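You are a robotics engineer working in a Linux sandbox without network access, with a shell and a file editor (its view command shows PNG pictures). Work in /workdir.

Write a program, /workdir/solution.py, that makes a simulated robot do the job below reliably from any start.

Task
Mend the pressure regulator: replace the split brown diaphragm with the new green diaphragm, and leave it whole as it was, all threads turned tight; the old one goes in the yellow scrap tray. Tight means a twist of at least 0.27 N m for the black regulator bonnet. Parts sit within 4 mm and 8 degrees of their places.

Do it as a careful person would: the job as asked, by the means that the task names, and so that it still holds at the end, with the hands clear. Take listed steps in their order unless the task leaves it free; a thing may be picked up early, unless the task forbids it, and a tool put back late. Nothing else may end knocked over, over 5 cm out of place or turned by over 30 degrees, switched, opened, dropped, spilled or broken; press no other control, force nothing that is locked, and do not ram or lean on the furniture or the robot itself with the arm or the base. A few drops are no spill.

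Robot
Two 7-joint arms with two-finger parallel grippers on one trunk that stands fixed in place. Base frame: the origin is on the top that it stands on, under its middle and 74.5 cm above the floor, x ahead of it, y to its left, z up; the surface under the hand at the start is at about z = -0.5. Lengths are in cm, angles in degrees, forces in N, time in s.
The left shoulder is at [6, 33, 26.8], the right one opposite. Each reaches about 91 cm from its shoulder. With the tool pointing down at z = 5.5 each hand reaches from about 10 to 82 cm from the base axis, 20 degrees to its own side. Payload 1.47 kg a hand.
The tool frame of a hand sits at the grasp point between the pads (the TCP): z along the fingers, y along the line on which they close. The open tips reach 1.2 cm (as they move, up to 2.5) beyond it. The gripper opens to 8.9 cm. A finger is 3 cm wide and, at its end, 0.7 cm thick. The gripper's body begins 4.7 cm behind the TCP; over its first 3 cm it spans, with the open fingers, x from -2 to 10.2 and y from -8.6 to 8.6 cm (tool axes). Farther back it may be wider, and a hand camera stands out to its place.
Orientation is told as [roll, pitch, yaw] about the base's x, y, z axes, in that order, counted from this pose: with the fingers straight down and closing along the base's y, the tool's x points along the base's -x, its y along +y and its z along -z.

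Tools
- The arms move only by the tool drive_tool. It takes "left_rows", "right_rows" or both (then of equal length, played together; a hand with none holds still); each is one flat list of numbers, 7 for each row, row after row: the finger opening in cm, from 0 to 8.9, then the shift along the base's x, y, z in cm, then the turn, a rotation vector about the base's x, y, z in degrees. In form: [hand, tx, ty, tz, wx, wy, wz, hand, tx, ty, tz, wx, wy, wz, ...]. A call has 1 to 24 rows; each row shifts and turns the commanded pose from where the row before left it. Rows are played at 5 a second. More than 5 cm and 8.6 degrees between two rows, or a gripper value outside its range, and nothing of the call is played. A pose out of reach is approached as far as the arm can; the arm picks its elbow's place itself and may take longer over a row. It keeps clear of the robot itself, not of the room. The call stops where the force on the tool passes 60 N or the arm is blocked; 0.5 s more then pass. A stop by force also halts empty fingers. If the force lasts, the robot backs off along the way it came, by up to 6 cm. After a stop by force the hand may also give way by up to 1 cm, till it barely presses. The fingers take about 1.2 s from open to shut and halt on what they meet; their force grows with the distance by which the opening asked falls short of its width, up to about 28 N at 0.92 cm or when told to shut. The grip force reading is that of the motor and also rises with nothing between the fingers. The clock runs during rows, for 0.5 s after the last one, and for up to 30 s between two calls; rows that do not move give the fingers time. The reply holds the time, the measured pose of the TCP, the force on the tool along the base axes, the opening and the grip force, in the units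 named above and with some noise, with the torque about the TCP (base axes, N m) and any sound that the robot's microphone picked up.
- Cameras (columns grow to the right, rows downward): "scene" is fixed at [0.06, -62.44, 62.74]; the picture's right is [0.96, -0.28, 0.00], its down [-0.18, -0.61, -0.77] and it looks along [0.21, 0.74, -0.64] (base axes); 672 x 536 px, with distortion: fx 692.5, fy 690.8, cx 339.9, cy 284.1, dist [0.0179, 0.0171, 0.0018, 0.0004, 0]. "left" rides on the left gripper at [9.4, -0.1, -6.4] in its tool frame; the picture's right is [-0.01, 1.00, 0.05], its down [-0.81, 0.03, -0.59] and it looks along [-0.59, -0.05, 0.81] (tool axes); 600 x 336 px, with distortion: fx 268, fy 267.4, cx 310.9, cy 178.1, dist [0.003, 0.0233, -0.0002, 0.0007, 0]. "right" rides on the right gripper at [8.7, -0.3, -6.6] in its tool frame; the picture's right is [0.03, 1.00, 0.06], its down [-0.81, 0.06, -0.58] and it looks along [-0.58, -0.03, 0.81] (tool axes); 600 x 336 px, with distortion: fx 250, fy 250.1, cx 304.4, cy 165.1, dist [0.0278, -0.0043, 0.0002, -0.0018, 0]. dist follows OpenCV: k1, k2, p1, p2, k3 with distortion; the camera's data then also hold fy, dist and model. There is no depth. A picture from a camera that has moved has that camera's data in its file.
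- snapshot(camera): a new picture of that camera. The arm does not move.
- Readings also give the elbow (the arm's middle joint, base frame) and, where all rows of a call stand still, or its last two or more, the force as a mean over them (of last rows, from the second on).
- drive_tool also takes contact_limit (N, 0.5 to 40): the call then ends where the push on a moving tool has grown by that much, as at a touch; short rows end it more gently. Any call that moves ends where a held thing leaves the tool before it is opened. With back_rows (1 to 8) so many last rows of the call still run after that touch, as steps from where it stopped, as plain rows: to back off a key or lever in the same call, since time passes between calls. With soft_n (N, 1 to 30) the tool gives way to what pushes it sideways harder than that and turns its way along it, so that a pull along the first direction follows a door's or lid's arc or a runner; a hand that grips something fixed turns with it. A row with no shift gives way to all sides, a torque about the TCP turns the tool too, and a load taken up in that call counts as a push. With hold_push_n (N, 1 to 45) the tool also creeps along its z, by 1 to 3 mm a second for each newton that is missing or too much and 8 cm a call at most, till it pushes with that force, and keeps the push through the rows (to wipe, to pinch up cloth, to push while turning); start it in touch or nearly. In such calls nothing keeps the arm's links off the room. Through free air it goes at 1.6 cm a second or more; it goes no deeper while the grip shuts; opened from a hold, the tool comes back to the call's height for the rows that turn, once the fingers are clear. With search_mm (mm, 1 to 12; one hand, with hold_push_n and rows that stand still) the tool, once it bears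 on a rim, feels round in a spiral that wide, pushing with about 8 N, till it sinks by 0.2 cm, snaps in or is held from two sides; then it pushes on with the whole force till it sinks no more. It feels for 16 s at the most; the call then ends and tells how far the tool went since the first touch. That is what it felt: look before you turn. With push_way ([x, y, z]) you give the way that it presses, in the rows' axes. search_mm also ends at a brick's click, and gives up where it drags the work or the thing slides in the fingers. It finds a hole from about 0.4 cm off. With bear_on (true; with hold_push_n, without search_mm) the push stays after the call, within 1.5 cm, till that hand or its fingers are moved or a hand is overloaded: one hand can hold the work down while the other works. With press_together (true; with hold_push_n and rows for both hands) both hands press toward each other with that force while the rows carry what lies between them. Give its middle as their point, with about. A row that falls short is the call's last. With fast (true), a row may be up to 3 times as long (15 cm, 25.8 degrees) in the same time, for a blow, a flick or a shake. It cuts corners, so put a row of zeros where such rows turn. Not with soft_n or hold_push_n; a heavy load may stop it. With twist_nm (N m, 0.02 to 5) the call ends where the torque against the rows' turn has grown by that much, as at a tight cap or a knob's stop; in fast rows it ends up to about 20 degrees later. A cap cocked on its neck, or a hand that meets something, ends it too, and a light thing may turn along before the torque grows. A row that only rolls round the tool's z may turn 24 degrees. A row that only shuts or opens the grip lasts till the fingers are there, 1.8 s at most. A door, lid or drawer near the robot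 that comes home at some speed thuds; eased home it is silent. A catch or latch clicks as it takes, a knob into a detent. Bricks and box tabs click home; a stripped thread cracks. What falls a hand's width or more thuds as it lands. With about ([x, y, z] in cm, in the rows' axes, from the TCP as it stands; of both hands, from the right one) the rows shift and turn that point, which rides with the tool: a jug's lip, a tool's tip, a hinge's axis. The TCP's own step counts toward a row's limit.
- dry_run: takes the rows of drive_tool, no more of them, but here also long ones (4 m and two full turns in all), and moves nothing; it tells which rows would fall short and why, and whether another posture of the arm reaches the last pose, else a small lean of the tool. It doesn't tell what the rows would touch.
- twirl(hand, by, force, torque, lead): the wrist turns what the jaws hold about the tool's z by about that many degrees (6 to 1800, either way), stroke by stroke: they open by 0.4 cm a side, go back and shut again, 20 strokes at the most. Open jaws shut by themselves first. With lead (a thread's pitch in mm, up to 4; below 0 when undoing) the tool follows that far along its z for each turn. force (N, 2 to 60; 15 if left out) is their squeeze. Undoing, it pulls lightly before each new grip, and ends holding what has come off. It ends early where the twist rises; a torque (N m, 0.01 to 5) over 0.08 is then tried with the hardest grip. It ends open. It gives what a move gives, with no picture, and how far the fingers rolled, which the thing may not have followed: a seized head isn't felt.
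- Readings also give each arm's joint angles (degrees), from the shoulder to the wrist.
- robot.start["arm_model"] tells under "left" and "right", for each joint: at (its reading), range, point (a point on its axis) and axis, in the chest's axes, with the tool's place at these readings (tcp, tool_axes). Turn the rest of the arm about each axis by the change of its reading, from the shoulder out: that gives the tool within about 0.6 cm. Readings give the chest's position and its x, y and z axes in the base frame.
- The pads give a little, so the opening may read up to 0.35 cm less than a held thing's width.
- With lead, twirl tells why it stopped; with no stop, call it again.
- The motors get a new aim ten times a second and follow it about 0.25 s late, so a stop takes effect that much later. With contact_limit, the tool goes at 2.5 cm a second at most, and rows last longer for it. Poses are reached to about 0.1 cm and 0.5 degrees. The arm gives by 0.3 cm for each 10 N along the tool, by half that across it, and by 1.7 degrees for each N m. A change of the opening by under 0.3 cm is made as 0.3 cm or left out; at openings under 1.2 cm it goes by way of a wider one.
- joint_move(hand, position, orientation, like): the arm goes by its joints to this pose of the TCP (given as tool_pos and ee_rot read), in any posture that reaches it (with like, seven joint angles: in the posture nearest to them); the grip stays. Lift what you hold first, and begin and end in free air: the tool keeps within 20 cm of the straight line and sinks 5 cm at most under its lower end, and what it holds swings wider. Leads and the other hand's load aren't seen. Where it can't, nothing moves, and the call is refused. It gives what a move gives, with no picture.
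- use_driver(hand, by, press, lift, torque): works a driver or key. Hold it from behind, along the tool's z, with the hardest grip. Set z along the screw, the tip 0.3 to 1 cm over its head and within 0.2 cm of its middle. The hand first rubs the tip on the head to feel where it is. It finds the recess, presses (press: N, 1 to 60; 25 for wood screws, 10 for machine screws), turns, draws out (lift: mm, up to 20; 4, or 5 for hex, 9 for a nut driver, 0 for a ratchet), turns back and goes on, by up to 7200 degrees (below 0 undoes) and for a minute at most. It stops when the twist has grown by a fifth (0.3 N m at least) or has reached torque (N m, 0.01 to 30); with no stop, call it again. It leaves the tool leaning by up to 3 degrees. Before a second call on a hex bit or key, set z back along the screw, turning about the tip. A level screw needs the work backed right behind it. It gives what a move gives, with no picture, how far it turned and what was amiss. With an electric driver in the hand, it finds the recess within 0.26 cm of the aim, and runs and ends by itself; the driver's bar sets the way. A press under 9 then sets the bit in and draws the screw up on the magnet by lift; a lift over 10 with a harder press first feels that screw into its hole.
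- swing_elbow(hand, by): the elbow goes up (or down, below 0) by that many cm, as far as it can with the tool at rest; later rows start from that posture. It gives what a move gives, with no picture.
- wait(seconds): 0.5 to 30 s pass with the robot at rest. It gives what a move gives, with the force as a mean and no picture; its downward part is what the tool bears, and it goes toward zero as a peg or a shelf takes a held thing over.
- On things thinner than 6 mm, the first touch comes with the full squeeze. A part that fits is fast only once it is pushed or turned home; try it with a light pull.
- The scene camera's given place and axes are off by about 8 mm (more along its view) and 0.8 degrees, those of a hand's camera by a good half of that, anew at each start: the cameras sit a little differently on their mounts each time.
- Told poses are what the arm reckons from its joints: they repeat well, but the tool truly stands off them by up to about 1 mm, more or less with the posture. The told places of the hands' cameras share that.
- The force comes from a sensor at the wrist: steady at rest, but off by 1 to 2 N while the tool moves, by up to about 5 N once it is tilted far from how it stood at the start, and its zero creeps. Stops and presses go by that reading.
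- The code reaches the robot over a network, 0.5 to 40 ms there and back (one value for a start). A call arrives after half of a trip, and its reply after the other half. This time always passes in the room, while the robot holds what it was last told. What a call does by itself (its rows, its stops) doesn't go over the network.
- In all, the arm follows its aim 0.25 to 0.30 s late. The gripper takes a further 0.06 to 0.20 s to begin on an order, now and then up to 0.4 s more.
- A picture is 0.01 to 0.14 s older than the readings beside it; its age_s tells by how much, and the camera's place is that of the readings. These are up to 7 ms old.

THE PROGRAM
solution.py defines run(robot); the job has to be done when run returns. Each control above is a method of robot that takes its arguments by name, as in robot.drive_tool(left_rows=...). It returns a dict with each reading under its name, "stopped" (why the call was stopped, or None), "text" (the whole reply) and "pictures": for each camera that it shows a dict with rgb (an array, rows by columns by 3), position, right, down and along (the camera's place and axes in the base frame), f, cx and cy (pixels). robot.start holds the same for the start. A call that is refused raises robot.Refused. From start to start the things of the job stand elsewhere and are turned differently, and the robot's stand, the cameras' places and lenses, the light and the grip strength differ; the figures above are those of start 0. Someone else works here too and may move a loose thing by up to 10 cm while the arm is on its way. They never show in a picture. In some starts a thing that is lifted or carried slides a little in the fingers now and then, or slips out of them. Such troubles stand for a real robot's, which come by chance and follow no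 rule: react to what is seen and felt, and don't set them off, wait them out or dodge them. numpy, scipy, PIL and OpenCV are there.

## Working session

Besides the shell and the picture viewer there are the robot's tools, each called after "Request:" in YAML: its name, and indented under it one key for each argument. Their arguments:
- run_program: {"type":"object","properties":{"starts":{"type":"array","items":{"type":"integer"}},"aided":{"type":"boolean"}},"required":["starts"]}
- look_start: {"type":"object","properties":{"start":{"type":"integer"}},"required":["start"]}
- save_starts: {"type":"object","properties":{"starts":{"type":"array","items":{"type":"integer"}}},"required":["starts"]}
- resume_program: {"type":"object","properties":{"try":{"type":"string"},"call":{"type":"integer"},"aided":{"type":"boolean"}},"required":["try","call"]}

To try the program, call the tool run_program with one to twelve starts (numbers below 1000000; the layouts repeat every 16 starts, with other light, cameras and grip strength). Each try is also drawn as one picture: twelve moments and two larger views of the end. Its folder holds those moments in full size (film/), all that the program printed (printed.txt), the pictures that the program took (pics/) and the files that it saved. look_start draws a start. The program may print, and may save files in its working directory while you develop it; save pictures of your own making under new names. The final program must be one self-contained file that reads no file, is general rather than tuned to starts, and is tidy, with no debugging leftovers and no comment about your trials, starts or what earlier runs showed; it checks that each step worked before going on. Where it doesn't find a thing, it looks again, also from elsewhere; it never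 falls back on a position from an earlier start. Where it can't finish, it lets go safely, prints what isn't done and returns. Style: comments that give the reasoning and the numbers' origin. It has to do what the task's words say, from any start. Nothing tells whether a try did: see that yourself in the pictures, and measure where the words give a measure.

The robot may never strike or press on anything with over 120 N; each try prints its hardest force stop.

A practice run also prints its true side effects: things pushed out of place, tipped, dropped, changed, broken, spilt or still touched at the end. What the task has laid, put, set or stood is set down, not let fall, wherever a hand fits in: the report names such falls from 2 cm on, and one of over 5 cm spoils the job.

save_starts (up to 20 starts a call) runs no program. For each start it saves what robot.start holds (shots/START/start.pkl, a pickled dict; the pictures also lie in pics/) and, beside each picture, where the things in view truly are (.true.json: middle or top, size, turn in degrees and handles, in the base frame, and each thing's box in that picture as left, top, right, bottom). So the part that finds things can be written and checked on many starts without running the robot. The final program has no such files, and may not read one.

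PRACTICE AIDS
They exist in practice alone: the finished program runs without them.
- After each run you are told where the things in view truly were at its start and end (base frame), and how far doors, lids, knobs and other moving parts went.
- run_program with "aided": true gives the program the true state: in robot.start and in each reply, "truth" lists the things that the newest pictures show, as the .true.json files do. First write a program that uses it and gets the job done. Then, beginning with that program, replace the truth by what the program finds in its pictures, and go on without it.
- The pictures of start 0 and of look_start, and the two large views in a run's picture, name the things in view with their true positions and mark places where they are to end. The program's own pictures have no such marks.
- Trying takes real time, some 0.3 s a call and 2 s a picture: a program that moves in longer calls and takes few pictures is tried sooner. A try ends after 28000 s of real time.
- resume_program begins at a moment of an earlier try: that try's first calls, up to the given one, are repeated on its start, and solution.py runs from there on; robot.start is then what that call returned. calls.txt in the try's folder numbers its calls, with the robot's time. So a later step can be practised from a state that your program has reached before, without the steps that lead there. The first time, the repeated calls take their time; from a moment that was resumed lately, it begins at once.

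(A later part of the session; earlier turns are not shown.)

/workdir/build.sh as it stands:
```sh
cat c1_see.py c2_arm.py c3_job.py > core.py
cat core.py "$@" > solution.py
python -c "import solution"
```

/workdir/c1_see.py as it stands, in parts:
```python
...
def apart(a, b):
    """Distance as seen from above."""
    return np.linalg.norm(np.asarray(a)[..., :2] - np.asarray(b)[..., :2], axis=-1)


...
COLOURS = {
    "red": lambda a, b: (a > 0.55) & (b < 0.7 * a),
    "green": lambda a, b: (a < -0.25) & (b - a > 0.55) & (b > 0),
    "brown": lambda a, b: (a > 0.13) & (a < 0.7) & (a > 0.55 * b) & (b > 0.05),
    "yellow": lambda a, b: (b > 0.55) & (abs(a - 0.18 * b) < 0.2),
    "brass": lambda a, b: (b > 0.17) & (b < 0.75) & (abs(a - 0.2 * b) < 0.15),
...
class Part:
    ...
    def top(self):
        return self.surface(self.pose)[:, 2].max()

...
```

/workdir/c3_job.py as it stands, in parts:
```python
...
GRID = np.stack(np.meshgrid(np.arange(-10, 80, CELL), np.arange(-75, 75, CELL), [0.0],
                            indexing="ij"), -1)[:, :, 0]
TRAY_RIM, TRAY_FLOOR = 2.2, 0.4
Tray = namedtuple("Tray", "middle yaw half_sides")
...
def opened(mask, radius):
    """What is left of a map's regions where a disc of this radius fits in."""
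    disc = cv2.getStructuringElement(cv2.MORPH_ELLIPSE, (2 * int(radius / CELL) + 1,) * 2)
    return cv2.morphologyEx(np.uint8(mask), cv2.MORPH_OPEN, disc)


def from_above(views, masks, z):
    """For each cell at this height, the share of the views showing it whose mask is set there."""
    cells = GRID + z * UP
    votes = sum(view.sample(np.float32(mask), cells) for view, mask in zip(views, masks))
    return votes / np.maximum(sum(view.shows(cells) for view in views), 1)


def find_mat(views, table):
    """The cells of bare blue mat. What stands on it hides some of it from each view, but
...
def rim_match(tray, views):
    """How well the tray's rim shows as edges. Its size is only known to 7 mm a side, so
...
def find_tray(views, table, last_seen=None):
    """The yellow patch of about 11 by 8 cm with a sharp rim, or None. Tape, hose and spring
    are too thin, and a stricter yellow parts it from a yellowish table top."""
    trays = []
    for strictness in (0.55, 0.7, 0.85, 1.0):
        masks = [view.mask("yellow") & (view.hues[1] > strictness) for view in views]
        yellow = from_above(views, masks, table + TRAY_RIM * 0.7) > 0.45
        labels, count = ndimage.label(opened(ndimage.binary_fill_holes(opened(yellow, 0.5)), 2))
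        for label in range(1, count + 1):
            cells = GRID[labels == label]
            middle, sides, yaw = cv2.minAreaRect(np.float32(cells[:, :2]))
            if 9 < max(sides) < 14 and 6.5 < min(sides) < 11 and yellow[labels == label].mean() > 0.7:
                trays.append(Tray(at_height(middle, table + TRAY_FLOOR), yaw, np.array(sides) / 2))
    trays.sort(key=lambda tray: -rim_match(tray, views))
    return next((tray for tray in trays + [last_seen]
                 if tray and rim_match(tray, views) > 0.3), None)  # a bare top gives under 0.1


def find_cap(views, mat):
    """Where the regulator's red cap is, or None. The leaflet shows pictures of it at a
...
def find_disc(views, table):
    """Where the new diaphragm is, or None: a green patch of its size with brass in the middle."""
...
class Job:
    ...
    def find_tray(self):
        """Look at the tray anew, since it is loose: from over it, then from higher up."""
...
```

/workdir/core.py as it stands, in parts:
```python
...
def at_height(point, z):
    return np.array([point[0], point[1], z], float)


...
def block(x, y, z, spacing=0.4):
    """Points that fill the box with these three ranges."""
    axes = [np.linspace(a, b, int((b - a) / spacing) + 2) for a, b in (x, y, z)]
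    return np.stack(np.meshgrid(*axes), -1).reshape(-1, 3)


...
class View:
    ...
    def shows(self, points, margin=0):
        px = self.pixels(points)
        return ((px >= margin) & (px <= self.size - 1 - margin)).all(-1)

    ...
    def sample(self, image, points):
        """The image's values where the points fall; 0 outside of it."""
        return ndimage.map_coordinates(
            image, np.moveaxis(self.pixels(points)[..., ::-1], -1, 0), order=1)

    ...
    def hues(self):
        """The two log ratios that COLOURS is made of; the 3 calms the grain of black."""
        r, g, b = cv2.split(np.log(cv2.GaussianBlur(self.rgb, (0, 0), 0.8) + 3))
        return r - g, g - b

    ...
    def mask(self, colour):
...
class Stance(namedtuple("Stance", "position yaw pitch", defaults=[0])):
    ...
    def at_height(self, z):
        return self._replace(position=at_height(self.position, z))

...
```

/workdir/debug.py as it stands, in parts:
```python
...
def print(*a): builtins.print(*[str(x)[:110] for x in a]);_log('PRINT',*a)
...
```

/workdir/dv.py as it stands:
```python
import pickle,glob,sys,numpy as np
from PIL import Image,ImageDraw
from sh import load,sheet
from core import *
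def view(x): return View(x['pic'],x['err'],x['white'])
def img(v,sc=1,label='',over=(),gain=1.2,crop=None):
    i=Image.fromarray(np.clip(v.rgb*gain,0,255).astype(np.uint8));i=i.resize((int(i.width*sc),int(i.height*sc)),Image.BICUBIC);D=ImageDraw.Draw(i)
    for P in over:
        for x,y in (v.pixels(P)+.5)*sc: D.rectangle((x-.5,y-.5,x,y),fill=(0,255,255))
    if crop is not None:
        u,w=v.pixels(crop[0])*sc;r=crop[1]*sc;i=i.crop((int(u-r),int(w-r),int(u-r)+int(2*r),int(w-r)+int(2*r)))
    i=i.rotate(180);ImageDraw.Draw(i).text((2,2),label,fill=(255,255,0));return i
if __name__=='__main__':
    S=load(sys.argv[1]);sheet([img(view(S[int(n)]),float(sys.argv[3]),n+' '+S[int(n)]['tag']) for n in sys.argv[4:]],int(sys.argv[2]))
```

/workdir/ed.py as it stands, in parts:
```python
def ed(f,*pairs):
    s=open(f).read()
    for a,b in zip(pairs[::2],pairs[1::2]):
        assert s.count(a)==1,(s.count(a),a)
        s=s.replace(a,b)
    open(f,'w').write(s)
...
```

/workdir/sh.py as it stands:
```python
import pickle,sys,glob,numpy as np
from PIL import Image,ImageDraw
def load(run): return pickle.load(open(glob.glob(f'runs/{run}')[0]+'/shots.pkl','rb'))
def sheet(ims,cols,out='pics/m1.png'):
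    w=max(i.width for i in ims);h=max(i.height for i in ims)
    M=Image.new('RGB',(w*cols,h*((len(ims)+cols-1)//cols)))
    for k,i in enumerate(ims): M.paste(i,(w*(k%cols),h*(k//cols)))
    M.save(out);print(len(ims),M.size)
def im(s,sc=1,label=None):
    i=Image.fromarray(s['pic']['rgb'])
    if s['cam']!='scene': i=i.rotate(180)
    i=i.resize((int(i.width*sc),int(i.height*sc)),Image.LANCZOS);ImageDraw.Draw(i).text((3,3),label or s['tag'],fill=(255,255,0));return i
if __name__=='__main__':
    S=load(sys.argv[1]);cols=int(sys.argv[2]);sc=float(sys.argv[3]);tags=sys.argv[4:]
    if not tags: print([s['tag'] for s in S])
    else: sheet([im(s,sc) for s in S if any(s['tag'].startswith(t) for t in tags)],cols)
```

```bash
cd /workdir && sed -n 681,990p c3_job.py; cat debug.py
```

```text
                    return
        raise Snag("the tray was not found")

    # ---- handling parts

    def take(self, part):
        """Grip a part where it was just seen."""
        grasp = self.best_grasp(part)
        arm = self.arm
        self.failed.append(grasp.stance)  # until it has worked
        self.go_over(grasp.stance, grasp.opening)
        doubt = 0 if grasp.exact else 0.4  # a part that does not stand is measured less well
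        for rise in (part.height * 0.6 + 1.2, doubt):  # the tips just above it, then round it
            arm.move(grasp.stance.shifted(rise * UP), 0.5, contact_limit=5)
            view = arm.look()
            match, pose = part.refine(part.slide(part.pose, [view], 0.4), [view], np.eye(3)[:2])
            moved = match < 0.6 * part.good_match or apart(pose.foot, part.pose.foot) > 0.3 + doubt
            if moved and self.bench.sight(part)(part.middle(), arm.stance):
                raise Snag(f"the {part.name} has moved")
        if grasp.exact:
            arm.settle(grasp.stance)
        elif arm.touch(grasp.stance):  # the tips have met the ground
            arm.nudge(up=0.2)
        self.placed.discard(part)
        for opening in grasp.shuts:
            arm.set_opening(opening)
            if arm.grip_force > 6:
                break
        if not arm.gripping or arm.gap > grasp.width + 0.4:
            arm.set_opening(grasp.opening)
            raise Snag(f"the fingers missed the {part.name}")
        self.held = part, grasp
        self.failed.pop()

    def carried_pose(self):
        stance, held = self.arm.stance, self.held[1].held
        return Pose(stance.position + stance.rotation.apply(held.foot), stance.rotation.apply(held.axis))

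    def standing(self, place, twist):
        """The stance in which the held part rests on this place."""
        part, grasp = self.held
        stance = self.arm.stance_at(place, twist, grasp.pitch)
        lowest = stance.rotation.apply(part.surface(grasp.held))[:, 2].min()
        corner = -fingertip(grasp.width) * cos(stance.pitch) - 1.5 * sin(abs(stance.pitch))
        return stance.shifted(-at_height(stance.rotation.apply(grasp.held.foot), min(lowest, corner)))

    def check_hold(self):
        """Make sure that the part is still held, and see how far it has slid down."""
        part, grasp = self.held
        if not self.arm.gripping:
            raise Snag(f"the {part.name} slipped")
        view, (foot, axis) = self.arm.look(), self.carried_pose()
        between_pads = part.surface(grasp.held)[:, 2].max() + fingertip(grasp.width)
        slid = max(np.arange(-0.1, np.clip(between_pads, 0, 2.5), 0.04),
                   key=lambda slid: part.match(Pose(foot - slid * UP, axis), view) - 0.08 * slid)
        if slid > 0.15:
            foot = grasp.held.foot - self.arm.stance.rotation.inv().apply(slid * UP)
            self.held = part, grasp._replace(held=Pose(foot, grasp.held.axis))

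    def release(self):
        """Open the fingers and note where that leaves the part."""
        part, grasp = self.held
        part.pose = self.carried_pose()
        self.held = None
        self.arm.set_opening(grasp.width + 1.4)

    def let_go_here(self):
        """Lower the held part onto whatever is under it."""
        self.arm.touch(self.arm.stance.at_height(self.bench.table))
        self.release()

    def set_down(self, places):
        """Set the held part on the first of these places that the hand has room at."""
        arm, (part, grasp) = self.arm, self.held
        room = self.bench.gauge(part)
        wish = arm.twist(arm.stance) if grasp.exact else EASY_TWIST
        options = []
        for (rank, place), twist in product(enumerate(places), TWISTS[::2]):
            stance = self.standing(place, twist)
            cost = rank / 50 + abs(twist - wish) / 400 + self.bad_luck(stance)
            options.append((cost - worth(room([stance], grasp.width + 1.6)), rank, twist))
        for _, rank, twist in sorted(options)[:60]:
            stance = self.standing(places[rank], twist)
            if self.route(stance, arm.opening):
                break
        else:
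            self.failed.append(arm.stance)
            self.let_go_here()
            raise Snag(f"there was no way to carry the {part.name}")
        doubt = 1.5 if grasp.exact else 1.5 + part.height / 2  # how much lower it may hang
        self.go_over(stance, arm.opening)
        arm.move(stance.shifted((doubt + 2.5) * UP), 1.5)
        self.check_hold()
        stance = self.standing(places[rank], twist)
        self.failed.append(stance)  # until it has worked
        arm.move(stance.shifted(doubt * UP), 0.5, contact_limit=5)
        if not arm.touch(stance.at_height(self.bench.table)) or not arm.gripping:
            raise Snag(f"the {part.name} did not come down as expected")
        self.release()
        if grasp.exact:  # otherwise it may topple, and is then tried elsewhere
            self.failed.pop()

    def park(self):
        """Set the held part on the mat. Upright fingers need little room, a pitched hand much."""
        (part, grasp), sides = self.held, {self.arm.side, self.able[0].side}
        wanted = 3.5 + 0.4 * part.height if tilt(part.pose.axis) < 30 else 10
        self.set_down(self.bench.free_spots(part, sides, wanted)[:60])

    def lower_home(self, play):
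        """Lower the held part onto the stack till it is within `play` of its seat. The fits
        are closer than a millimetre, so where it lands high the hand feels round for the way
        in, first along the pads, the one way in which the fingers do not centre a part."""
        arm, part = self.arm, self.held[0]
        home = self.bench.home(part).foot
        self.go_over(self.standing(home, EASY_TWIST), arm.opening)
        self.check_hold()
        seated = self.standing(home, EASY_TWIST)
        tops = [other.top() for other in self.bench.parts
                if other is not part and self.bench.on_regulator(other)]
        arm.move(seated.shifted((max(tops + [home[2]]) - home[2] + 0.9) * UP), 0.5, contact_limit=5)
        offsets = [(0, 0)] + list(product((0.08, 0.16), (0, 180, 90, 270, 45, 225, 135, 315)))
        for radius, angle in offsets + [(0.26, 0), (0.26, 180)]:
            aim = seated.shifted(radius * direction(seated.yaw + angle))
            arm.settle(aim.at_height(arm.stance.position[2]))
            arm.touch(aim.shifted(-0.6 * UP))
            if not arm.gripping:
                raise Snag(f"the {part.name} slipped")
            if arm.stance.position[2] < seated.position[2] + play:
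                return
            arm.move(arm.stance.shifted(0.3 * UP))
        raise Snag(f"the {part.name} does not go in")

    # ---- the bonnet's thread

    def regrip_bonnet(self, way):
        """Take a fresh grip, with a whole stroke ahead: way is 1 to undo, -1 to do up.
        Returns the twist that the sensor shows while the fingers are open."""
        arm, (bonnet, grasp) = self.arm, self.held
        arm.set_opening(grasp.width + 1)
        start = 180 + way * arm.sign * STROKE / 2
        turn = arm.sign * (arm.twist(arm.stance) - start)
        if abs(turn) > 5:
            arm.roll(turn)
        arm.settle(arm.stance_at(at_height(self.bench.origin, arm.stance.position[2]), start))
        zero = arm.torque[2]
        arm.set_opening(0)
        if abs(arm.gap - grasp.width) > 0.45:
            raise Snag(f"the fingers missed the {bonnet.name}")
        return zero

    def unscrew(self):
        """Undo the gripped bonnet. Its thread has up to four turns of 1.5 mm. A lift of 2 mm
        before each stroke keeps a light pull on it, so that it rises clear at the thread's
        end; 2 mm more would pull with over 6 N if the thread still held."""
        arm = self.arm
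        for _ in range(10):
            self.regrip_bonnet(1)
            arm.nudge(up=0.2)
            arm.roll(STROKE, twist_nm=1.2)
            arm.nudge(up=0.2)
            if arm.force[2] > -2.6:
                arm.set_opening(self.held[1].shuts[0])
                return
            arm.nudge(up=-0.3)
        self.release()
        raise Snag("the bonnet does not come off")

    def screw_on(self):
        """Run the bonnet down its thread under a light push, then tighten it in small steps.
        The twist rises slowly over the last 25 degrees, to 0.4 at most, and jumps when the
        bonnet is home. The hand stops at that jump, at twice the twist that is asked."""
        arm = self.arm
        for _ in range(12):
            arm.nudge(up=-0.2)
            end = 180 + arm.sign * STROKE / 2
            turn = arm.sign * (arm.twist(arm.stance) - end)
            snug = turn < -5 and arm.roll(turn, 16, twist_nm=0.15)
            if not snug:
                arm.nudge(up=0.1)
            zero = self.regrip_bonnet(-1)
            if snug:
                break
        for _ in range(100):
            arm.nudge(turn=-0.5)  # against a hard stop, the arm's give makes this 0.3 N m
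            twist = arm.torque[2] - zero
            if twist > 2 * TIGHT:
                break
        if twist < 1.15 * TIGHT:  # pads that grip poorly slide round it before the jump
            self.release()
            raise Snag("the bonnet does not come tight")

    # ---- the steps

    def take_off(self, part):
        self.take(part)
        if part is self.bench.parts[-1] and self.bench.on_regulator(part) and tilt(part.pose.axis) < 10:
            self.unscrew()
        self.park()

    def take_straight(self, part):
        """Tells whether the working arm now holds the part exactly. After any other grip,
        the part is set on the mat to be taken afresh."""
        self.take(part)
        if not self.held[1].exact or self.arm is not self.able[0]:
            self.park()
        return bool(self.held)

    def scrap(self, part):
        if self.take_straight(part):
            self.set_down(self.bench.tray_spots())
            self.placed.add(part)

    def put_on(self, part):
        if self.take_straight(part):
            if part is self.bench.parts[-1]:
                self.lower_home(1.3)  # it lands on its thread up to 1.15 cm above its seat
                self.screw_on()
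            else:
                self.lower_home(0.17)
            self.release()
            self.placed.add(part)

    def undone(self):
        """The parts that are not yet where they are to end, in the order of work."""
        bench = self.bench
        return [part for part in bench.parts if part not in self.placed
                or not (bench.in_tray(part) if part is bench.parts[0] else bench.at_home(part))]

    def next_step(self):
        """The first part that is not in its place is next, once all that belongs above it
        is out of the way."""
        parts = self.bench.parts
        for part in self.undone()[:1]:
            for other in parts[:parts.index(part):-1]:
                if self.bench.in_the_way(other, part):
                    return self.take_off, other
            if part is parts[0]:
                return self.scrap, part
            return self.take_off if self.bench.on_regulator(part) else self.put_on, part
        return None, parts[0]

    def free_hand(self):
        """After a snag, set down whatever the fingers still hold, and rise. What they have
        lost is first looked for straight below them."""
        arm, bench = self.arm, self.bench
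        if self.held and arm.gripping:
            self.park()
        elif self.held:
            part = self.held[0]
            self.release()
            part.pose = (bench.home(part) if apart(part.middle(), bench.origin) < 2
                         else Pose(at_height(part.middle(), bench.table), UP))
        arm.move(self.over(arm.stance, arm.opening), 1.5)

    def mend(self):
        """Work step by step. Before each step the camera checks the part last put in its
        place, the top of the stack and the part to be handled; only what it sees counts."""
        bench, seen, snags, last = self.bench, set(), 0, []
        for _ in range(150):
            try:
                self.free_hand()
                step, part = self.next_step()
                top = [other for other in bench.parts if bench.on_regulator(other)][-1:]
                unseen = [other for other in last + top + [part] if other not in seen]
                if unseen:
                    self.find(unseen[0])
                    seen.add(unseen[0])
                elif step:
                    seen, last = set(), [part]
                    step(part)
                    snags, last = 0, [part] * (part in self.placed)
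                else:
                    return
            except Snag as snag:
                snags += 1
                if snags > SNAGS_IN_A_ROW:
                    raise
                print(f"Trying again: {snag}")
        raise Snag("the work makes no headway")

    def withdraw(self):
        with suppress(Snag):
            self.free_hand()
        if self.held:
            self.let_go_here()
        arm = self.arm
        straight_up = Stance(at_height(arm.stance.position, HIGH), arm.stance.yaw)
        self.go_over(arm.ready if self.route(arm.ready, WIDE_OPEN) else straight_up, WIDE_OPEN)


def run(robot):
    job = Job(robot)
    try:
        job.set_up()
        job.mend()
        print("The regulator is mended and the old diaphragm is in the tray.")
    except (Snag, robot.Refused) as trouble:
        left = [part.name for part in job.undone()] if job.bench else list(FORMS)
        print(f"Stopped: {trouble}. Not in place or not tight: {', '.join(left)}.")
    try:
        if job.bench:
            job.withdraw()
    except (Snag, robot.Refused) as trouble:
        print(f"The hand could not be drawn back: {trouble}.")


# ======== development wrapper
import pickle, traceback, time as _time, functools, builtins
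np.set_printoptions(precision=2,suppress=True,linewidth=200)
_SHOTS=[];_T={};_ST=dict(t=0,calls=0,depth=0,job=None,stack=[],dry=0)
_KEYS={'bonnet':'bonnet','cap':'adjusting cap','spring seat':'spring seat','bearing':'bearing','spring':'range spring','slip ring':'slip ring','old diaphragm':'brown','new diaphragm':'green dia','tray':'tray','leaflet':'leaflet'}
def _log(*a):
    with open('log.txt','a') as f: f.write('%6.1f #%d '%(_ST['t'],_ST['calls'])+' '*len(_ST['stack'])+' '.join(map(_fmt,a))+'\n')
def _fmt(x):
    if isinstance(x,Part): return '<%s>'%x.name
    if isinstance(x,Pose): return 'Pose(%s t%.0f h%.0f)'%(x.foot,tilt(x.axis),heading(x.axis))
    if isinstance(x,Stance): return 'St(%s y%.0f p%.0f)'%x
    if isinstance(x,View): return 'V%d'%getattr(x,'n',-1)
    if isinstance(x,(float,np.floating)): return '%.2f'%x
    if isinstance(x,(tuple,list)): return '('+' '.join(map(_fmt,x[:7]))+')'
    if isinstance(x,np.ndarray) and x.size>9: return 'arr'
    return str(x).replace('\n','')[:160]
def print(*a): builtins.print(*[str(x)[:110] for x in a]);_log('PRINT',*a)
class _Proxy:
    def __init__(s,r): s._r=r;s.start=r.start;s.Refused=r.Refused
    def __getattr__(s,n):
        def f(**kw):
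            _ST['calls']+=1
            try: rep=(n=='drive_tool' and _inject(s._r,kw)) or getattr(s._r,n)(**kw)
            except s._r.Refused as e: _log('REFUSED',n,e);raise
            _ST['t']=rep.get('time',_ST['t'])
            if 'left_gripper_force' in rep:_ST['grip']=max(rep['left_gripper_force'],rep['right_gripper_force'])
            for t in rep.get('truth') or []:
                for k,m in _KEYS.items():
                    if m in t['name'] and 'centre' in t: _T[k]=t
            if n=='dry_run':
                _ST['dry']+=1
                if 'short' in rep['text']: _log('dry',rep['text'][20:])
            for ln in rep['text'].split('\n'):
                if ln.startswith('heard') or (ln.startswith('stopped') and 'as was asked' not in ln and 'amount asked' not in ln): _log('>',ln)
            if n=='snapshot':
                _SHOTS.append(dict(tag='/'.join(_ST['stack']),cam=kw['camera'],pic=rep['pictures'][kw['camera']],T=dict(_T),t=_ST['t']))
            return rep
        return f
def _inject(robot,kw): pass
def _dump():
    j=_ST['job']
    if j: pickle.dump(dict(origin=j.bench.origin,scale=j.bench.scale,mat=j.bench.mat,tray=tuple(j.bench.tray),fixed=j.bench.fixed,poses=[tuple(p.pose) for p in j.bench.parts],stance=tuple(j.arm.stance),side=j.arm.side),open('bench.pkl','wb'))
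def _wrap(cls,name,enter=False,after=None):
    g=getattr(cls,name)
    @functools.wraps(g)
    def f(self,*a,**k):
        if enter:_log(name,*a)
        _ST['stack'].append(name+''.join(':'+x.name for x in a if isinstance(x,Part)))
        try: r=g(self,*a,**k)
        finally: _ST['stack'].pop()
        if after:
            m=after(self,r,*a)
            if m is not None:_log(name,'=>',*m)
        return r
    setattr(cls,name,f)
def _truth(p):
    t=_T.get(p.name);return ('true',np.array(t['centre']),t['foot_top_z'][0],t['tilt']) if t else ()
def _after_look(arm,v):
    v.n=len(_SHOTS)-1;_SHOTS[-1].update(err=arm.camera_error.copy(),white=np.median(arm.whites,axis=0),stance=tuple(arm.stance),gap=float(arm.gap))
_wrap(Arm,'look',after=_after_look)
_wrap(Arm,'touch',after=lambda a,r,g:(r,a.stance,'goal',g.position,'F',a.force,'gap',a.gap,'J',a.joints.round()))
_wrap(Arm,'swing_to',after=lambda a,r,g:(a.side,a.stance,a.joints.round()))
_wrap(Arm,'come_forward',after=lambda a,r:(a.side,a.joints.round()))
_wrap(Arm,'stand_back',after=lambda a,r:(a.side,a.joints.round()))
_wrap(Arm,'nudge',after=lambda a,r:(a.stance,a.force,a.torque[2]))
_wrap(Part,'refine',after=lambda p,r,pose,views,*a:None if {'fit_any_way_up','locate'}&set(_ST['stack']) else (p,r,views,*_truth(p)))
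_wrap(Part,'fit_any_way_up',after=lambda p,r,pt,views,ok:None if 'locate' in _ST['stack'] or r[0]<.15 else (p,r,views))
for _n in ('take_off','scrap','put_on','park','unscrew','screw_on','withdraw'): _wrap(Job,_n,True)
_wrap(Job,'survey',after=lambda j,r,p:r[1:])
_wrap(Job,'calibrate',after=lambda j,r,a,p:(a.side,len(r[0]),r[1],a.camera_error))
_wrap(Job,'set_up',after=lambda j,r:(_ST.update(job=j),j.bench.origin,'scale %.3f'%j.bench.scale))
_wrap(Job,'inspect',after=lambda j,r,p,pose:None if r[0] else (p,'impossible'))
_wrap(Part,'locate',after=lambda p,r,pose,views,ok:(p,r,views,*_truth(p)))
_wrap(Job,'find',after=lambda j,r,p:(p,'NOT HOME',p.pose.foot-j.bench.home(p).foot) if j.bench.on_regulator(p) and not j.bench.at_home(p) else None)
_wrap(Job,'best_grasp',after=lambda j,r,p:(r,))
_wrap(Job,'take',after=lambda j,r,p:(p,'gap',j.arm.gap,'N',_ST['grip'],'w',j.held[1].width,'F',j.arm.force,j.arm.joints.round()))
_wrap(Job,'check_hold',after=lambda j,r:(j.held[0],'N',_ST['grip'],j.held[1].held,j.carried_pose(),*_truth(j.held[0])))
_wrap(Job,'lower_home',after=lambda j,r,*a:(j.held[0],'miss',j.carried_pose().foot-j.bench.home(j.held[0]).foot))
_wrap(Job,'find_tray',after=lambda j,r:j.bench.tray)
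_run=run
def run(robot):
    t0=_time.process_time()
    try: _run(_Proxy(robot))
    except Exception: builtins.print(traceback.format_exc()[-500:]);_log('EXC');open('log.txt','a').write(traceback.format_exc())
    finally:
        pickle.dump(_SHOTS,open('shots.pkl','wb'));_dump();_log('END cpu',_time.process_time()-t0,'pics',len(_SHOTS),'dry',_ST['dry'])
```

```bash
cd /workdir && cat > t34.py <<'E'
from dv import *
np.set_printoptions(precision=2,suppress=True)
S=load('034_start114');print(len(S))
for sl in (S[:8],S[8:24]):
    V=[view(s) for s in sl]
    print([s['white'] for s in sl])
    mat=find_mat(V,-.5);print(mat.sum(),find_cap(V,mat),find_tray(V,-.5),find_disc(V,-.5))
print({k:np.array(t['centre']) for k,t in S[-1]['T'].items()})
sheet([img(view(s),0.8,str(i)) for i,s in enumerate(S[:8])],3)
E
python t34.py
```

```text
24
[array([0.97, 1.01, 1.02]), array([0.97, 1.02, 1.01]), array([0.97, 1.02, 1.01]), array([0.97, 1.02, 1.01]), array([0.98, 1.01, 1.  ]), array([0.96, 1.03, 1.01]), array([0.98, 1.03, 1.  ]), array([0.99, 1.03, 1.  ])]
11231 [26.38 10.91 12.  ] None [ 49.97 -16.53  -0.5 ]
[array([0.97, 1.02, 1.01]), array([0.97, 1.02, 1.01]), array([0.97, 1.02, 1.01]), array([0.97, 1.02, 1.01]), array([0.97, 1.02, 1.01]), array([0.97, 1.02, 1.01]), array([0.97, 1.02, 1.01]), array([0.97, 1.02, 1.01]), array([0.98, 1.03, 1.  ]), array([0.96, 1.03, 1.01]), array([0.98, 1.03, 1.  ]), array([0.99, 1.03, 1.  ]), array([0.98, 1.03, 1.  ]), array([0.97, 1.03, 1.  ]), array([0.98, 1.03, 1.  ]), array([0.99, 1.03, 1.  ])]
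11595 [26.27 11.13 12.  ] None [ 49.76 -16.64  -0.5 ]
{'new diaphragm': array([ 49.8, -16.7,   0.4]), 'bonnet': array([26.3, 11. ,  8.8]), 'cap': array([26.3, 11. , 12.8]), 'leaflet': array([50.9,  9.4, 13. ]), 'tray': array([12.3,  2.9,  0.7])}
8 (1440, 804)
```

View /workdir/pics/m1.png

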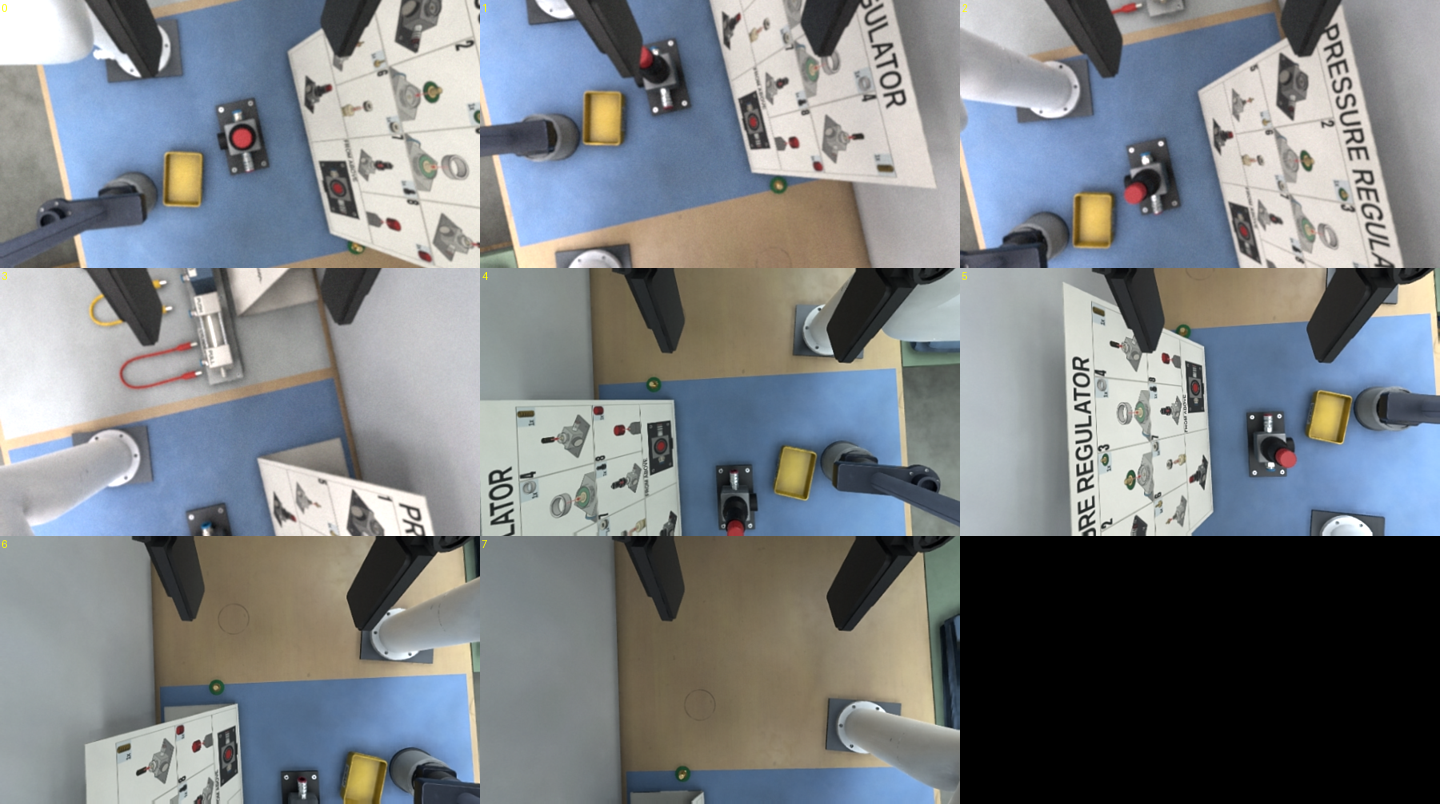

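```bash
cd /workdir && cat > t35.py <<'E'
from dv import *
np.set_printoptions(precision=2,suppress=True)
S=load('034_start114');print(S[-1]['T']['tray'])
views=[view(s) for s in S[:8]];table=-.5
for strictness in (0.55, 0.7, 0.85, 1.0):
    masks = [view.mask("yellow") & (view.hues[1] > strictness) for view in views]
    yellow = from_above(views, masks, table + TRAY_RIM * 0.7) > 0.45
    labels, count = ndimage.label(opened(ndimage.binary_fill_holes(opened(yellow, 0.5)), 2))
    for label in range(1, count + 1):
        cells = GRID[labels == label]
        middle, sides, yaw = cv2.minAreaRect(np.float32(cells[:, :2]))
        t=Tray(at_height(middle, table + TRAY_FLOOR), yaw, np.array(sides) / 2)
        print(strictness,np.array(middle),np.array(sides),yellow[labels == label].mean(),rim_match(t,views) if max(sides)<20 else '')
import json
sz=[]
for f in sorted(glob.glob('shots/*/pics/*scene.true.json')):
    J=json.load(open(f));J=J['things'] if isinstance(J,dict) else J
    for t in J:
        if 'tray' in t['name']: sz.append((f.split('/')[1],t['name'],t.get('size')))
print(sz)
E
python t35.py; grep -h "survey =>" runs/0[23]*/log.txt | sed 's/.*(\(.*\)).*/\1/' | awk -F'[][]' '{print $4}' | awk '{a=$1<$2?$1:$2;b=$1<$2?$2:$1; printf "%.1f %.1f\n",2*a,2*b}' | sort | uniq -c | column -c 160
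```

```text
{'name': 'yellow scrap tray', 'centre': [12.3, 2.9, 0.7], 'size': [11.8, 8.2, 2.4], 'yaw': 82.0, 'tilt': 0, 'foot_top_z': [-0.5, 1.9]}
0.55 [13.11  2.77] [11.6   5.94] 0.9959183673469387 0.8069207668304443
[('0', 'yellow scrap tray', [9.8, 7.2]), ('0', 'yellow scrap tray', [10.7, 8.2, 2.3]), ('1', 'yellow scrap tray', [10.1, 7.6]), ('1', 'yellow scrap tray', [11.1, 8.8, 2.2]), ('10', 'yellow scrap tray', [10.4, 7.2]), ('10', 'yellow scrap tray', [11.4, 8.2, 2.1]), ('11', 'yellow scrap tray', [10.7, 7.0]), ('11', 'yellow scrap tray', [11.7, 8.1, 2.0]), ('12', 'yellow scrap tray', [10.3, 6.9]), ('12', 'yellow scrap tray', [11.3, 7.9, 2.1]), ('13', 'yellow scrap tray', [10.4, 6.9]), ('13', 'yellow scrap tray', [11.5, 7.9, 2.0]), ('14', 'yellow scrap tray', [10.6, 6.9]), ('14', 'yellow scrap tray', [11.6, 8.0, 2.2]), ('15', 'yellow scrap tray', [9.9, 7.0]), ('15', 'yellow scrap tray', [10.9, 8.1, 2.2]), ('16', 'yellow scrap tray', [9.8, 7.2]), ('16', 'yellow scrap tray', [10.7, 8.2, 2.3]), ('17', 'yellow scrap tray', [10.1, 7.6]), ('17', 'yellow scrap tray', [11.1, 8.8, 2.2]), ('18', 'yellow scrap tray', [10.7, 7.2]), ('18', 'yellow scrap tray', [11.8, 8.2, 2.4]), ('19', 'yellow scrap tray', [9.7, 7.0]), ('2', 'yellow scrap tray', [10.7, 7.2]), ('2', 'yellow scrap tray', [11.8, 8.2, 2.4]), ('20', 'yellow scrap tray', [9.8, 7.2]), ('20', 'yellow scrap tray', [10.8, 8.3, 2.1]), ('21', 'yellow scrap tray', [10.5, 6.9]), ('21', 'yellow scrap tray', [11.6, 7.9, 2.1]), ('22', 'yellow scrap tray', [9.5, 7.7]), ('22', 'yellow scrap tray', [10.4, 8.9, 2.3]), ('23', 'yellow scrap tray', [10.1, 6.8]), ('23', 'yellow scrap tray', [11.1, 7.9, 2.2]), ('24', 'yellow scrap tray', [10.8, 6.9]), ('25', 'yellow scrap tray', [10.2, 7.7]), ('25', 'yellow scrap tray', [11.2, 8.8, 2.2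]), ('26', 'yellow scrap tray', [10.4, 7.2]), ('26', 'yellow scrap tray', [11.4, 8.2, 2.1]), ('27', 'yellow scrap tray', [10.7, 7.0]), ('27', 'yellow scrap tray', [11.7, 8.1, 2.0]), ('28', 'yellow scrap tray', [10.3, 6.9]), ('28', 'yellow scrap tray', [11.3, 7.9, 2.1]), ('29', 'yellow scrap tray', [10.4, 6.9]), ('29', 'yellow scrap tray', [11.5, 7.9, 2.0]), ('3', 'yellow scrap tray', [9.7, 7.0]), ('30', 'yellow scrap tray', [10.6, 6.9]), ('30', 'yellow scrap tray', [11.6, 8.0, 2.2]), ('31', 'yellow scrap tray', [9.9, 7.0]), ('31', 'yellow scrap tray', [10.9, 8.1, 2.2]), ('32', 'yellow scrap tray', [9.8, 7.2]), ('32', 'yellow scrap tray', [10.7, 8.2, 2.3]), ('33', 'yellow scrap tray', [10.1, 7.6]), ('33', 'yellow scrap tray', [11.1, 8.8, 2.2]), ('34', 'yellow scrap tray', [10.7, 7.2]), ('34', 'yellow scrap tray', [11.8, 8.2, 2.4]), ('35', 'yellow scrap tray', [9.7, 7.0]), ('36', 'yellow scrap tray', [9.8, 7.2]), ('36', 'yellow scrap tray', [10.8, 8.3, 2.1]), ('37', 'yellow scrap tray', [10.5, 6.9]), ('37', 'yellow scrap tray', [11.6, 7.9, 2.1]), ('38', 'yellow scrap tray', [9.5, 7.7]), ('38', 'yellow scrap tray', [10.4, 8.9, 2.3]), ('39', 'yellow scrap tray', [10.1, 6.8]), ('39', 'yellow scrap tray', [11.1, 7.9, 2.2]), ('4', 'yellow scrap tray', [9.8, 7.2]), ('4', 'yellow scrap tray', [10.8, 8.3, 2.1]), ('40', 'yellow scrap tray', [10.8, 6.9]), ('40', 'yellow scrap tray', [11.9, 7.9, 2.0]), ('41', 'yellow scrap tray', [10.2, 7.7]), ('41', 'yellow scrap tray', [11.2, 8.8, 2.2]), ('42', 'yellow scrap tray', [10.4, 7.2]), ('42', 'yellow scrap tray', [11.4, 8.2, 2.1]), ('43', 'yellow scrap tray', [10.7, 7.0]), ('43', 'yellow scrap tray', [11.7, 8.1, 2.0]), ('5', 'yellow scrap tray', [10.5, 6.9]), ('5', 'yellow scrap tray', [11.6, 7.9, 2.1]), ('6', 'yellow scrap tray', [9.5, 7.7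]), ('6', 'yellow scrap tray', [10.4, 8.9, 2.3]), ('7', 'yellow scrap tray', [10.1, 6.8]), ('7', 'yellow scrap tray', [11.1, 7.9, 2.2]), ('8', 'yellow scrap tray', [10.8, 6.9]), ('8', 'yellow scrap tray', [11.9, 7.9, 2.0]), ('9', 'yellow scrap tray', [11.2, 8.8, 2.2])]bash: column: command not found
```

```bash
cd /workdir && cat > t36.py <<'E'
from dv import *
np.set_printoptions(precision=2,suppress=True,linewidth=200)
S=load('034_start114');T=np.array(S[-1]['T']['tray']['centre'])
views=[view(s) for s in S[:8]];ims=[]
for i,v in enumerate(views):
    if not v.shows(T): continue
    a,b=v.hues
    P=T+block((-2,2),(-3,3),(0,0))
    print(i,np.median(v.sample(a,P)),np.median(v.sample(b,P)),[np.median(v.sample(c,P)) for c in cv2.split(v.rgb)])
    ims.append(img(v,2.5,str(i),crop=(T,50),gain=1))
    w=view(S[i]);w.rgb=np.dstack([v.mask('yellow')*200.]*3);ims.append(img(w,2.5,str(i),crop=(T,50)))
sheet(ims,6)
E
python t36.py
```

```text
0 0.15431853 0.5899929 [np.float32(194.15707), np.float32(166.18797), np.float32(91.10722)]
1 0.1732984 0.6141943 [np.float32(194.78008), np.float32(163.61157), np.float32(87.67605)]
2 0.1723285 0.6044848 [np.float32(193.46825), np.float32(162.6354), np.float32(87.70833)]
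4 0.088671416 0.60992646 [np.float32(153.99043), np.float32(140.82861), np.float32(75.29152)]
5 0.12675473 0.69238937 [np.float32(183.38411), np.float32(161.09576), np.float32(79.344025)]
6 0.11413002 0.6861985 [np.float32(166.89075), np.float32(148.8992), np.float32(73.09951)]
12 (1500, 500)
```

View /workdir/pics/m1.png

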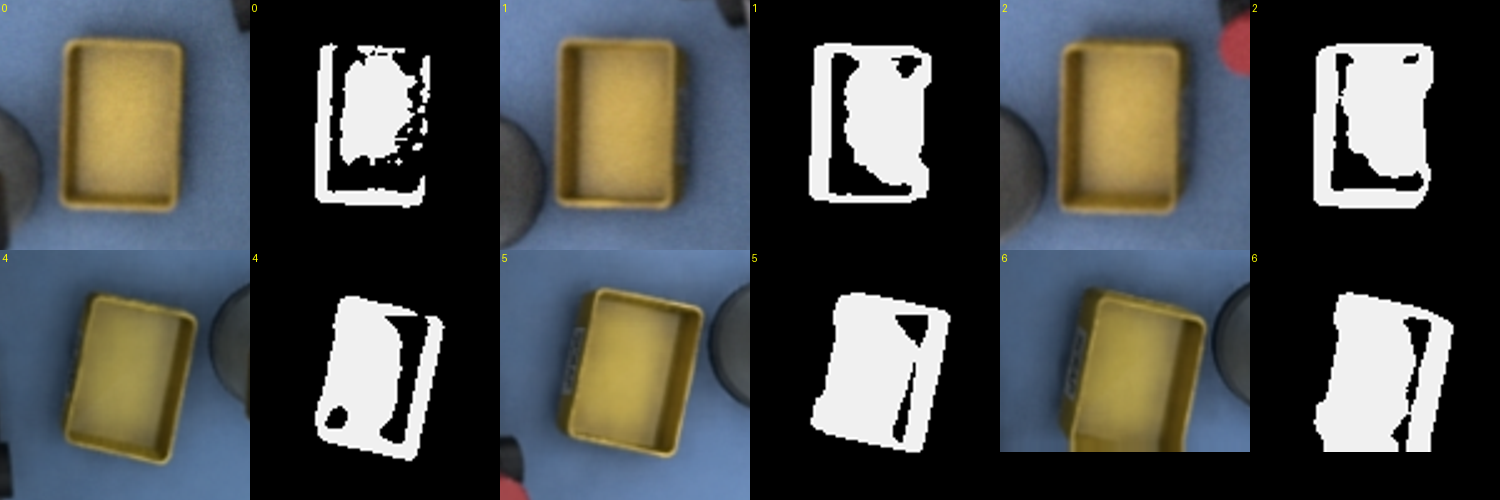

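```bash
cd /workdir && cat ed.py && python - <<'E'
from ed import *
ed('c1_see.py','''    "yellow": lambda a, b: (b > 0.55) & (abs(a - 0.18 * b) < 0.2),''','''    "yellow": lambda a, b, least=0.55: (b > least) & (abs(a - 0.18 * b) < 0.2),''')
ed('c3_job.py','''    are too thin, and a stricter yellow parts it from a yellowish table top."""
    trays = []
    for strictness in (0.55, 0.7, 0.85, 1.0):
        masks = [view.mask("yellow") & (view.hues[1] > strictness) for view in views]
''','''    are too thin. A deep yellow parts it from a wooden top, a pale one takes in a floor that shines."""
    trays = []
    for depth in np.linspace(0.25, 1, 6):
        masks = [COLOURS["yellow"](*view.hues, depth) for view in views]
''')
E
sh build.sh debug.py
cat > t37.py <<'E'
from dv import *
np.set_printoptions(precision=2,suppress=True,linewidth=200)
n=0;B=[]
for r in sorted(glob.glob('runs/0[23]*')):
    if int(r[5:8])<25: continue
    try: S=load(r[5:])
    except Exception as e: print(r,e);continue
    sets=[S[:8]]+[[s] for s in S if 'find_tray' in s['tag']]
    for k,sl in enumerate(sets):
        T=sl[-1]['T'].get('tray')
        if not T: print(r,'no truth');continue
        c=np.array(T['centre']);V=[view(s) for s in sl];t=find_tray(V,-.5 if k==0 else T['foot_top_z'][0]);n+=1
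        P=c+block((-2,2),(-2,2),(0,0));b=[np.median(v.sample(v.hues[1],P)) for v in V if v.shows(c,20)]
        if k==0:B.append(np.median(b))
        if t is None or apart(t.middle,c)>.8 or abs(np.sort(2*t.half_sides)-np.sort(T['size'][:2])).max()>1.3:
            print(r,k,c,T['size'],t and (t.middle,2*t.half_sides),np.array(b))
print(n,np.sort(B))
E
time python t37.py
```

```text
def ed(f,*pairs):
    s=open(f).read()
    for a,b in zip(pairs[::2],pairs[1::2]):
        assert s.count(a)==1,(s.count(a),a)
        s=s.replace(a,b)
    open(f,'w').write(s)
def between(f,start,end,new):
    s=open(f).read();assert s.count(start)==1,(s.count(start),start)
    i=s.index(start);j=s.index(end,i+len(start))
    open(f,'w').write(s[:i]+new+s[j:])
runs/025_start29 0 [28.2  3.1  0.8] [11.5, 7.9, 2.0] (array([27.25,  3.5 , -0.1 ]), array([8. , 9.5])) [0.95 0.77 0.87 0.9  0.69 0.79]
runs/025_start38 0 [ 37.  -33.1   0.4] [10.4, 8.9, 2.3] (array([ 37.05, -32.03,  -0.1 ]), array([8.78, 9.83])) [0.97 0.94 0.81]
runs/026_start47 0 [ 30.8 -23.4   0.3] [10.9, 8.1, 2.2] (array([ 30.88, -23.13,  -0.1 ]), array([7.42, 9.19])) [1.28 1.14 1.22 0.99 0.8 ]
runs/027_start50 0 [12.3  2.9  0.7] [11.8, 8.2, 2.4] (array([11.5,  2. , -0.1]), array([11.84,  8.06])) [0.93 0.88 1.02 0.6  0.7  0.61]
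runs/027_start57 0 [27.6 -4.8  0.7] [11.2, 8.8, 2.2] (array([27.93, -5.21, -0.1 ]), array([ 6.79, 10.31])) [0.88 0.83 0.92 0.74 0.81 0.69]
runs/028_start50 0 [12.3  2.9  0.7] [11.8, 8.2, 2.4] (array([11.53,  2.41, -0.1 ]), array([11.51,  7.97])) [0.94 0.88 1.02 0.6  0.7  0.62]
runs/028_start60 0 [ 37.8 -42.5   0.4] [11.3, 7.9, 2.1] (array([ 37.72, -41.38,  -0.1 ]), array([ 7.28, 11.04])) [0.8  0.81]
runs/029_start60 0 [ 37.8 -42.5   0.4] [11.3, 7.9, 2.1] (array([ 37.72, -41.38,  -0.1 ]), array([ 7.28, 11.04])) [0.82 0.81]
runs/029_start60 2 [ 37.8 -42.5   0.4] [11.3, 7.9, 2.1] (array([ 37.9 , -41.84,  -0.2 ]), array([6.91, 9.82])) [0.83]
runs/030_start71 1 [30. -1.  1.] [11.1, 7.9, 2.2] (array([29.48, -1.  ,  0.3 ]), array([ 6.52, 10.25])) [0.9]
runs/031_start75 0 [ 26.4 -47.8   0.6] [11.7, 8.1, 2.0] (array([ 25.97, -48.5 ,  -0.1 ]), array([10.88,  7.84])) [0.89 1.17]
runs/031_start84 0 [ 44.3 -41.8   0.9] [10.8, 8.3, 2.1] (array([ 43.65, -41.09,  -0.1 ]), array([ 8.  , 11.16])) [0.99 0.83]
runs/031_start88 0 [ 26.3 -10.6   0.9] [11.9, 7.9, 2.0] (array([ 25.41, -10.75,  -0.1 ]), array([12.04,  7.9 ])) [0.83 0.76 0.8  0.65]
runs/032_start88 0 [ 26.3 -10.6   0.9] [11.9, 7.9, 2.0] (array([ 25.47, -10.68,  -0.1 ]), array([11.88,  7.72])) [0.84 0.77 0.81 0.66]
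runs/032_start94 0 [21.9 -7.6  0.9] [11.6, 8.0, 2.2] (array([21.7 , -7.49, -0.1 ]), array([10.85,  6.56])) [0.81 0.72 0.62 0.68 0.53]
runs/033_start88 0 [ 26.3 -10.6   0.9] [11.9, 7.9, 2.0] (array([ 25.47, -10.67,  -0.1 ]), array([11.88,  7.74])) [0.83 0.81 0.84 0.67]
runs/033_start98 0 [12.3  2.9  0.7] [11.8, 8.2, 2.4] (array([12.68,  3.3 , -0.1 ]), array([10.39,  7.21])) [1.12 1.04 1.18 0.76 0.89 0.78]
runs/034_start107 0 [ 26.4 -47.8   0.6] [11.7, 8.1, 2.0] (array([ 25.74, -46.46,  -0.1 ]), array([11.21,  8.14])) [1.06 0.94]
runs/034_start115 0 [ 15.2 -16.7   0.2] [10.7, 8.0, 2.2] (array([ 15.79, -15.94,  -0.1 ]), array([ 8.18, 10.96])) [ 0.92  0.97  0.97 -0.    1.04]
481 [0.62 0.62 0.62 0.62 0.66 0.67 0.67 0.68 0.69 0.7  0.7  0.75 0.77 0.78 0.78 0.78 0.78 0.79 0.79 0.79 0.79 0.81 0.81 0.81 0.82 0.82 0.82 0.82 0.82 0.82 0.83 0.83 0.83 0.83 0.84 0.85 0.85 0.85 0.86
 0.88 0.88 0.89 0.89 0.89 0.89 0.9  0.91 0.91 0.91 0.91 0.91 0.91 0.92 0.92 0.92 0.92 0.92 0.92 0.93 0.93 0.93 0.94 0.94 0.95 0.95 0.95 0.95 0.95 0.96 0.96 0.96 0.97 0.97 0.97 0.98 0.98 0.98 0.98
 0.98 0.99 0.99 0.99 0.99 1.   1.   1.   1.   1.   1.   1.01 1.02 1.03 1.03 1.04 1.05 1.05 1.08 1.09 1.09 1.12 1.12 1.14 1.14 1.18 1.18 1.19 1.4 ]
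real	1m3.660s
user	1m1.698s
sys	0m3.037s
```

```bash
cd /workdir && python - <<'E'
from ed import *
ed('c3_job.py','''    trays.sort(key=lambda tray: -rim_match(tray, views))
''','''    # The floor has sharp edges too, so the larger of two like matches is the rim.
    trays.sort(key=lambda tray: -rim_match(tray, views) - 0.1 * tray.half_sides.sum())
''')
E
sh build.sh debug.py; python t37.py | head -n -3
```

```text
runs/025_start38 0 [ 37.  -33.1   0.4] [10.4, 8.9, 2.3] (array([ 37.05, -32.03,  -0.1 ]), array([8.78, 9.83])) [0.97 0.94 0.81]
runs/027_start50 0 [12.3  2.9  0.7] [11.8, 8.2, 2.4] (array([11.93,  2.05, -0.1 ]), array([12.52,  9.33])) [0.93 0.88 1.02 0.6  0.7  0.61]
runs/027_start57 0 [27.6 -4.8  0.7] [11.2, 8.8, 2.2] (array([27.94, -5.46, -0.1 ]), array([10.3 , 11.28])) [0.88 0.83 0.92 0.74 0.81 0.69]
runs/028_start50 0 [12.3  2.9  0.7] [11.8, 8.2, 2.4] (array([12.04,  2.03, -0.1 ]), array([13.  ,  9.88])) [0.94 0.88 1.02 0.6  0.7  0.62]
runs/028_start60 0 [ 37.8 -42.5   0.4] [11.3, 7.9, 2.1] (array([ 37.76, -41.31,  -0.1 ]), array([ 8.12, 11.64])) [0.8  0.81]
runs/029_start60 0 [ 37.8 -42.5   0.4] [11.3, 7.9, 2.1] (array([ 37.78, -41.29,  -0.1 ]), array([ 8.2 , 11.84])) [0.82 0.81]
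runs/031_start84 0 [ 44.3 -41.8   0.9] [10.8, 8.3, 2.1] (array([ 43.61, -41.15,  -0.1 ]), array([ 8.52, 11.47])) [0.99 0.83]
runs/031_start88 0 [ 26.3 -10.6   0.9] [11.9, 7.9, 2.0] (array([ 25.45, -10.69,  -0.1 ]), array([12.33,  8.14])) [0.83 0.76 0.8  0.65]
runs/033_start88 0 [ 26.3 -10.6   0.9] [11.9, 7.9, 2.0] (array([ 25.48, -10.7 ,  -0.1 ]), array([12.22,  7.96])) [0.83 0.81 0.84 0.67]
runs/034_start107 0 [ 26.4 -47.8   0.6] [11.7, 8.1, 2.0] (array([ 25.77, -46.39,  -0.1 ]), array([11.74,  8.91])) [1.06 0.94]
runs/034_start115 0 [ 15.2 -16.7   0.2] [10.7, 8.0, 2.2] (array([ 15.79, -15.94,  -0.1 ]), array([ 8.18, 10.96])) [ 0.92  0.97  0.97 -0.    1.04]
```

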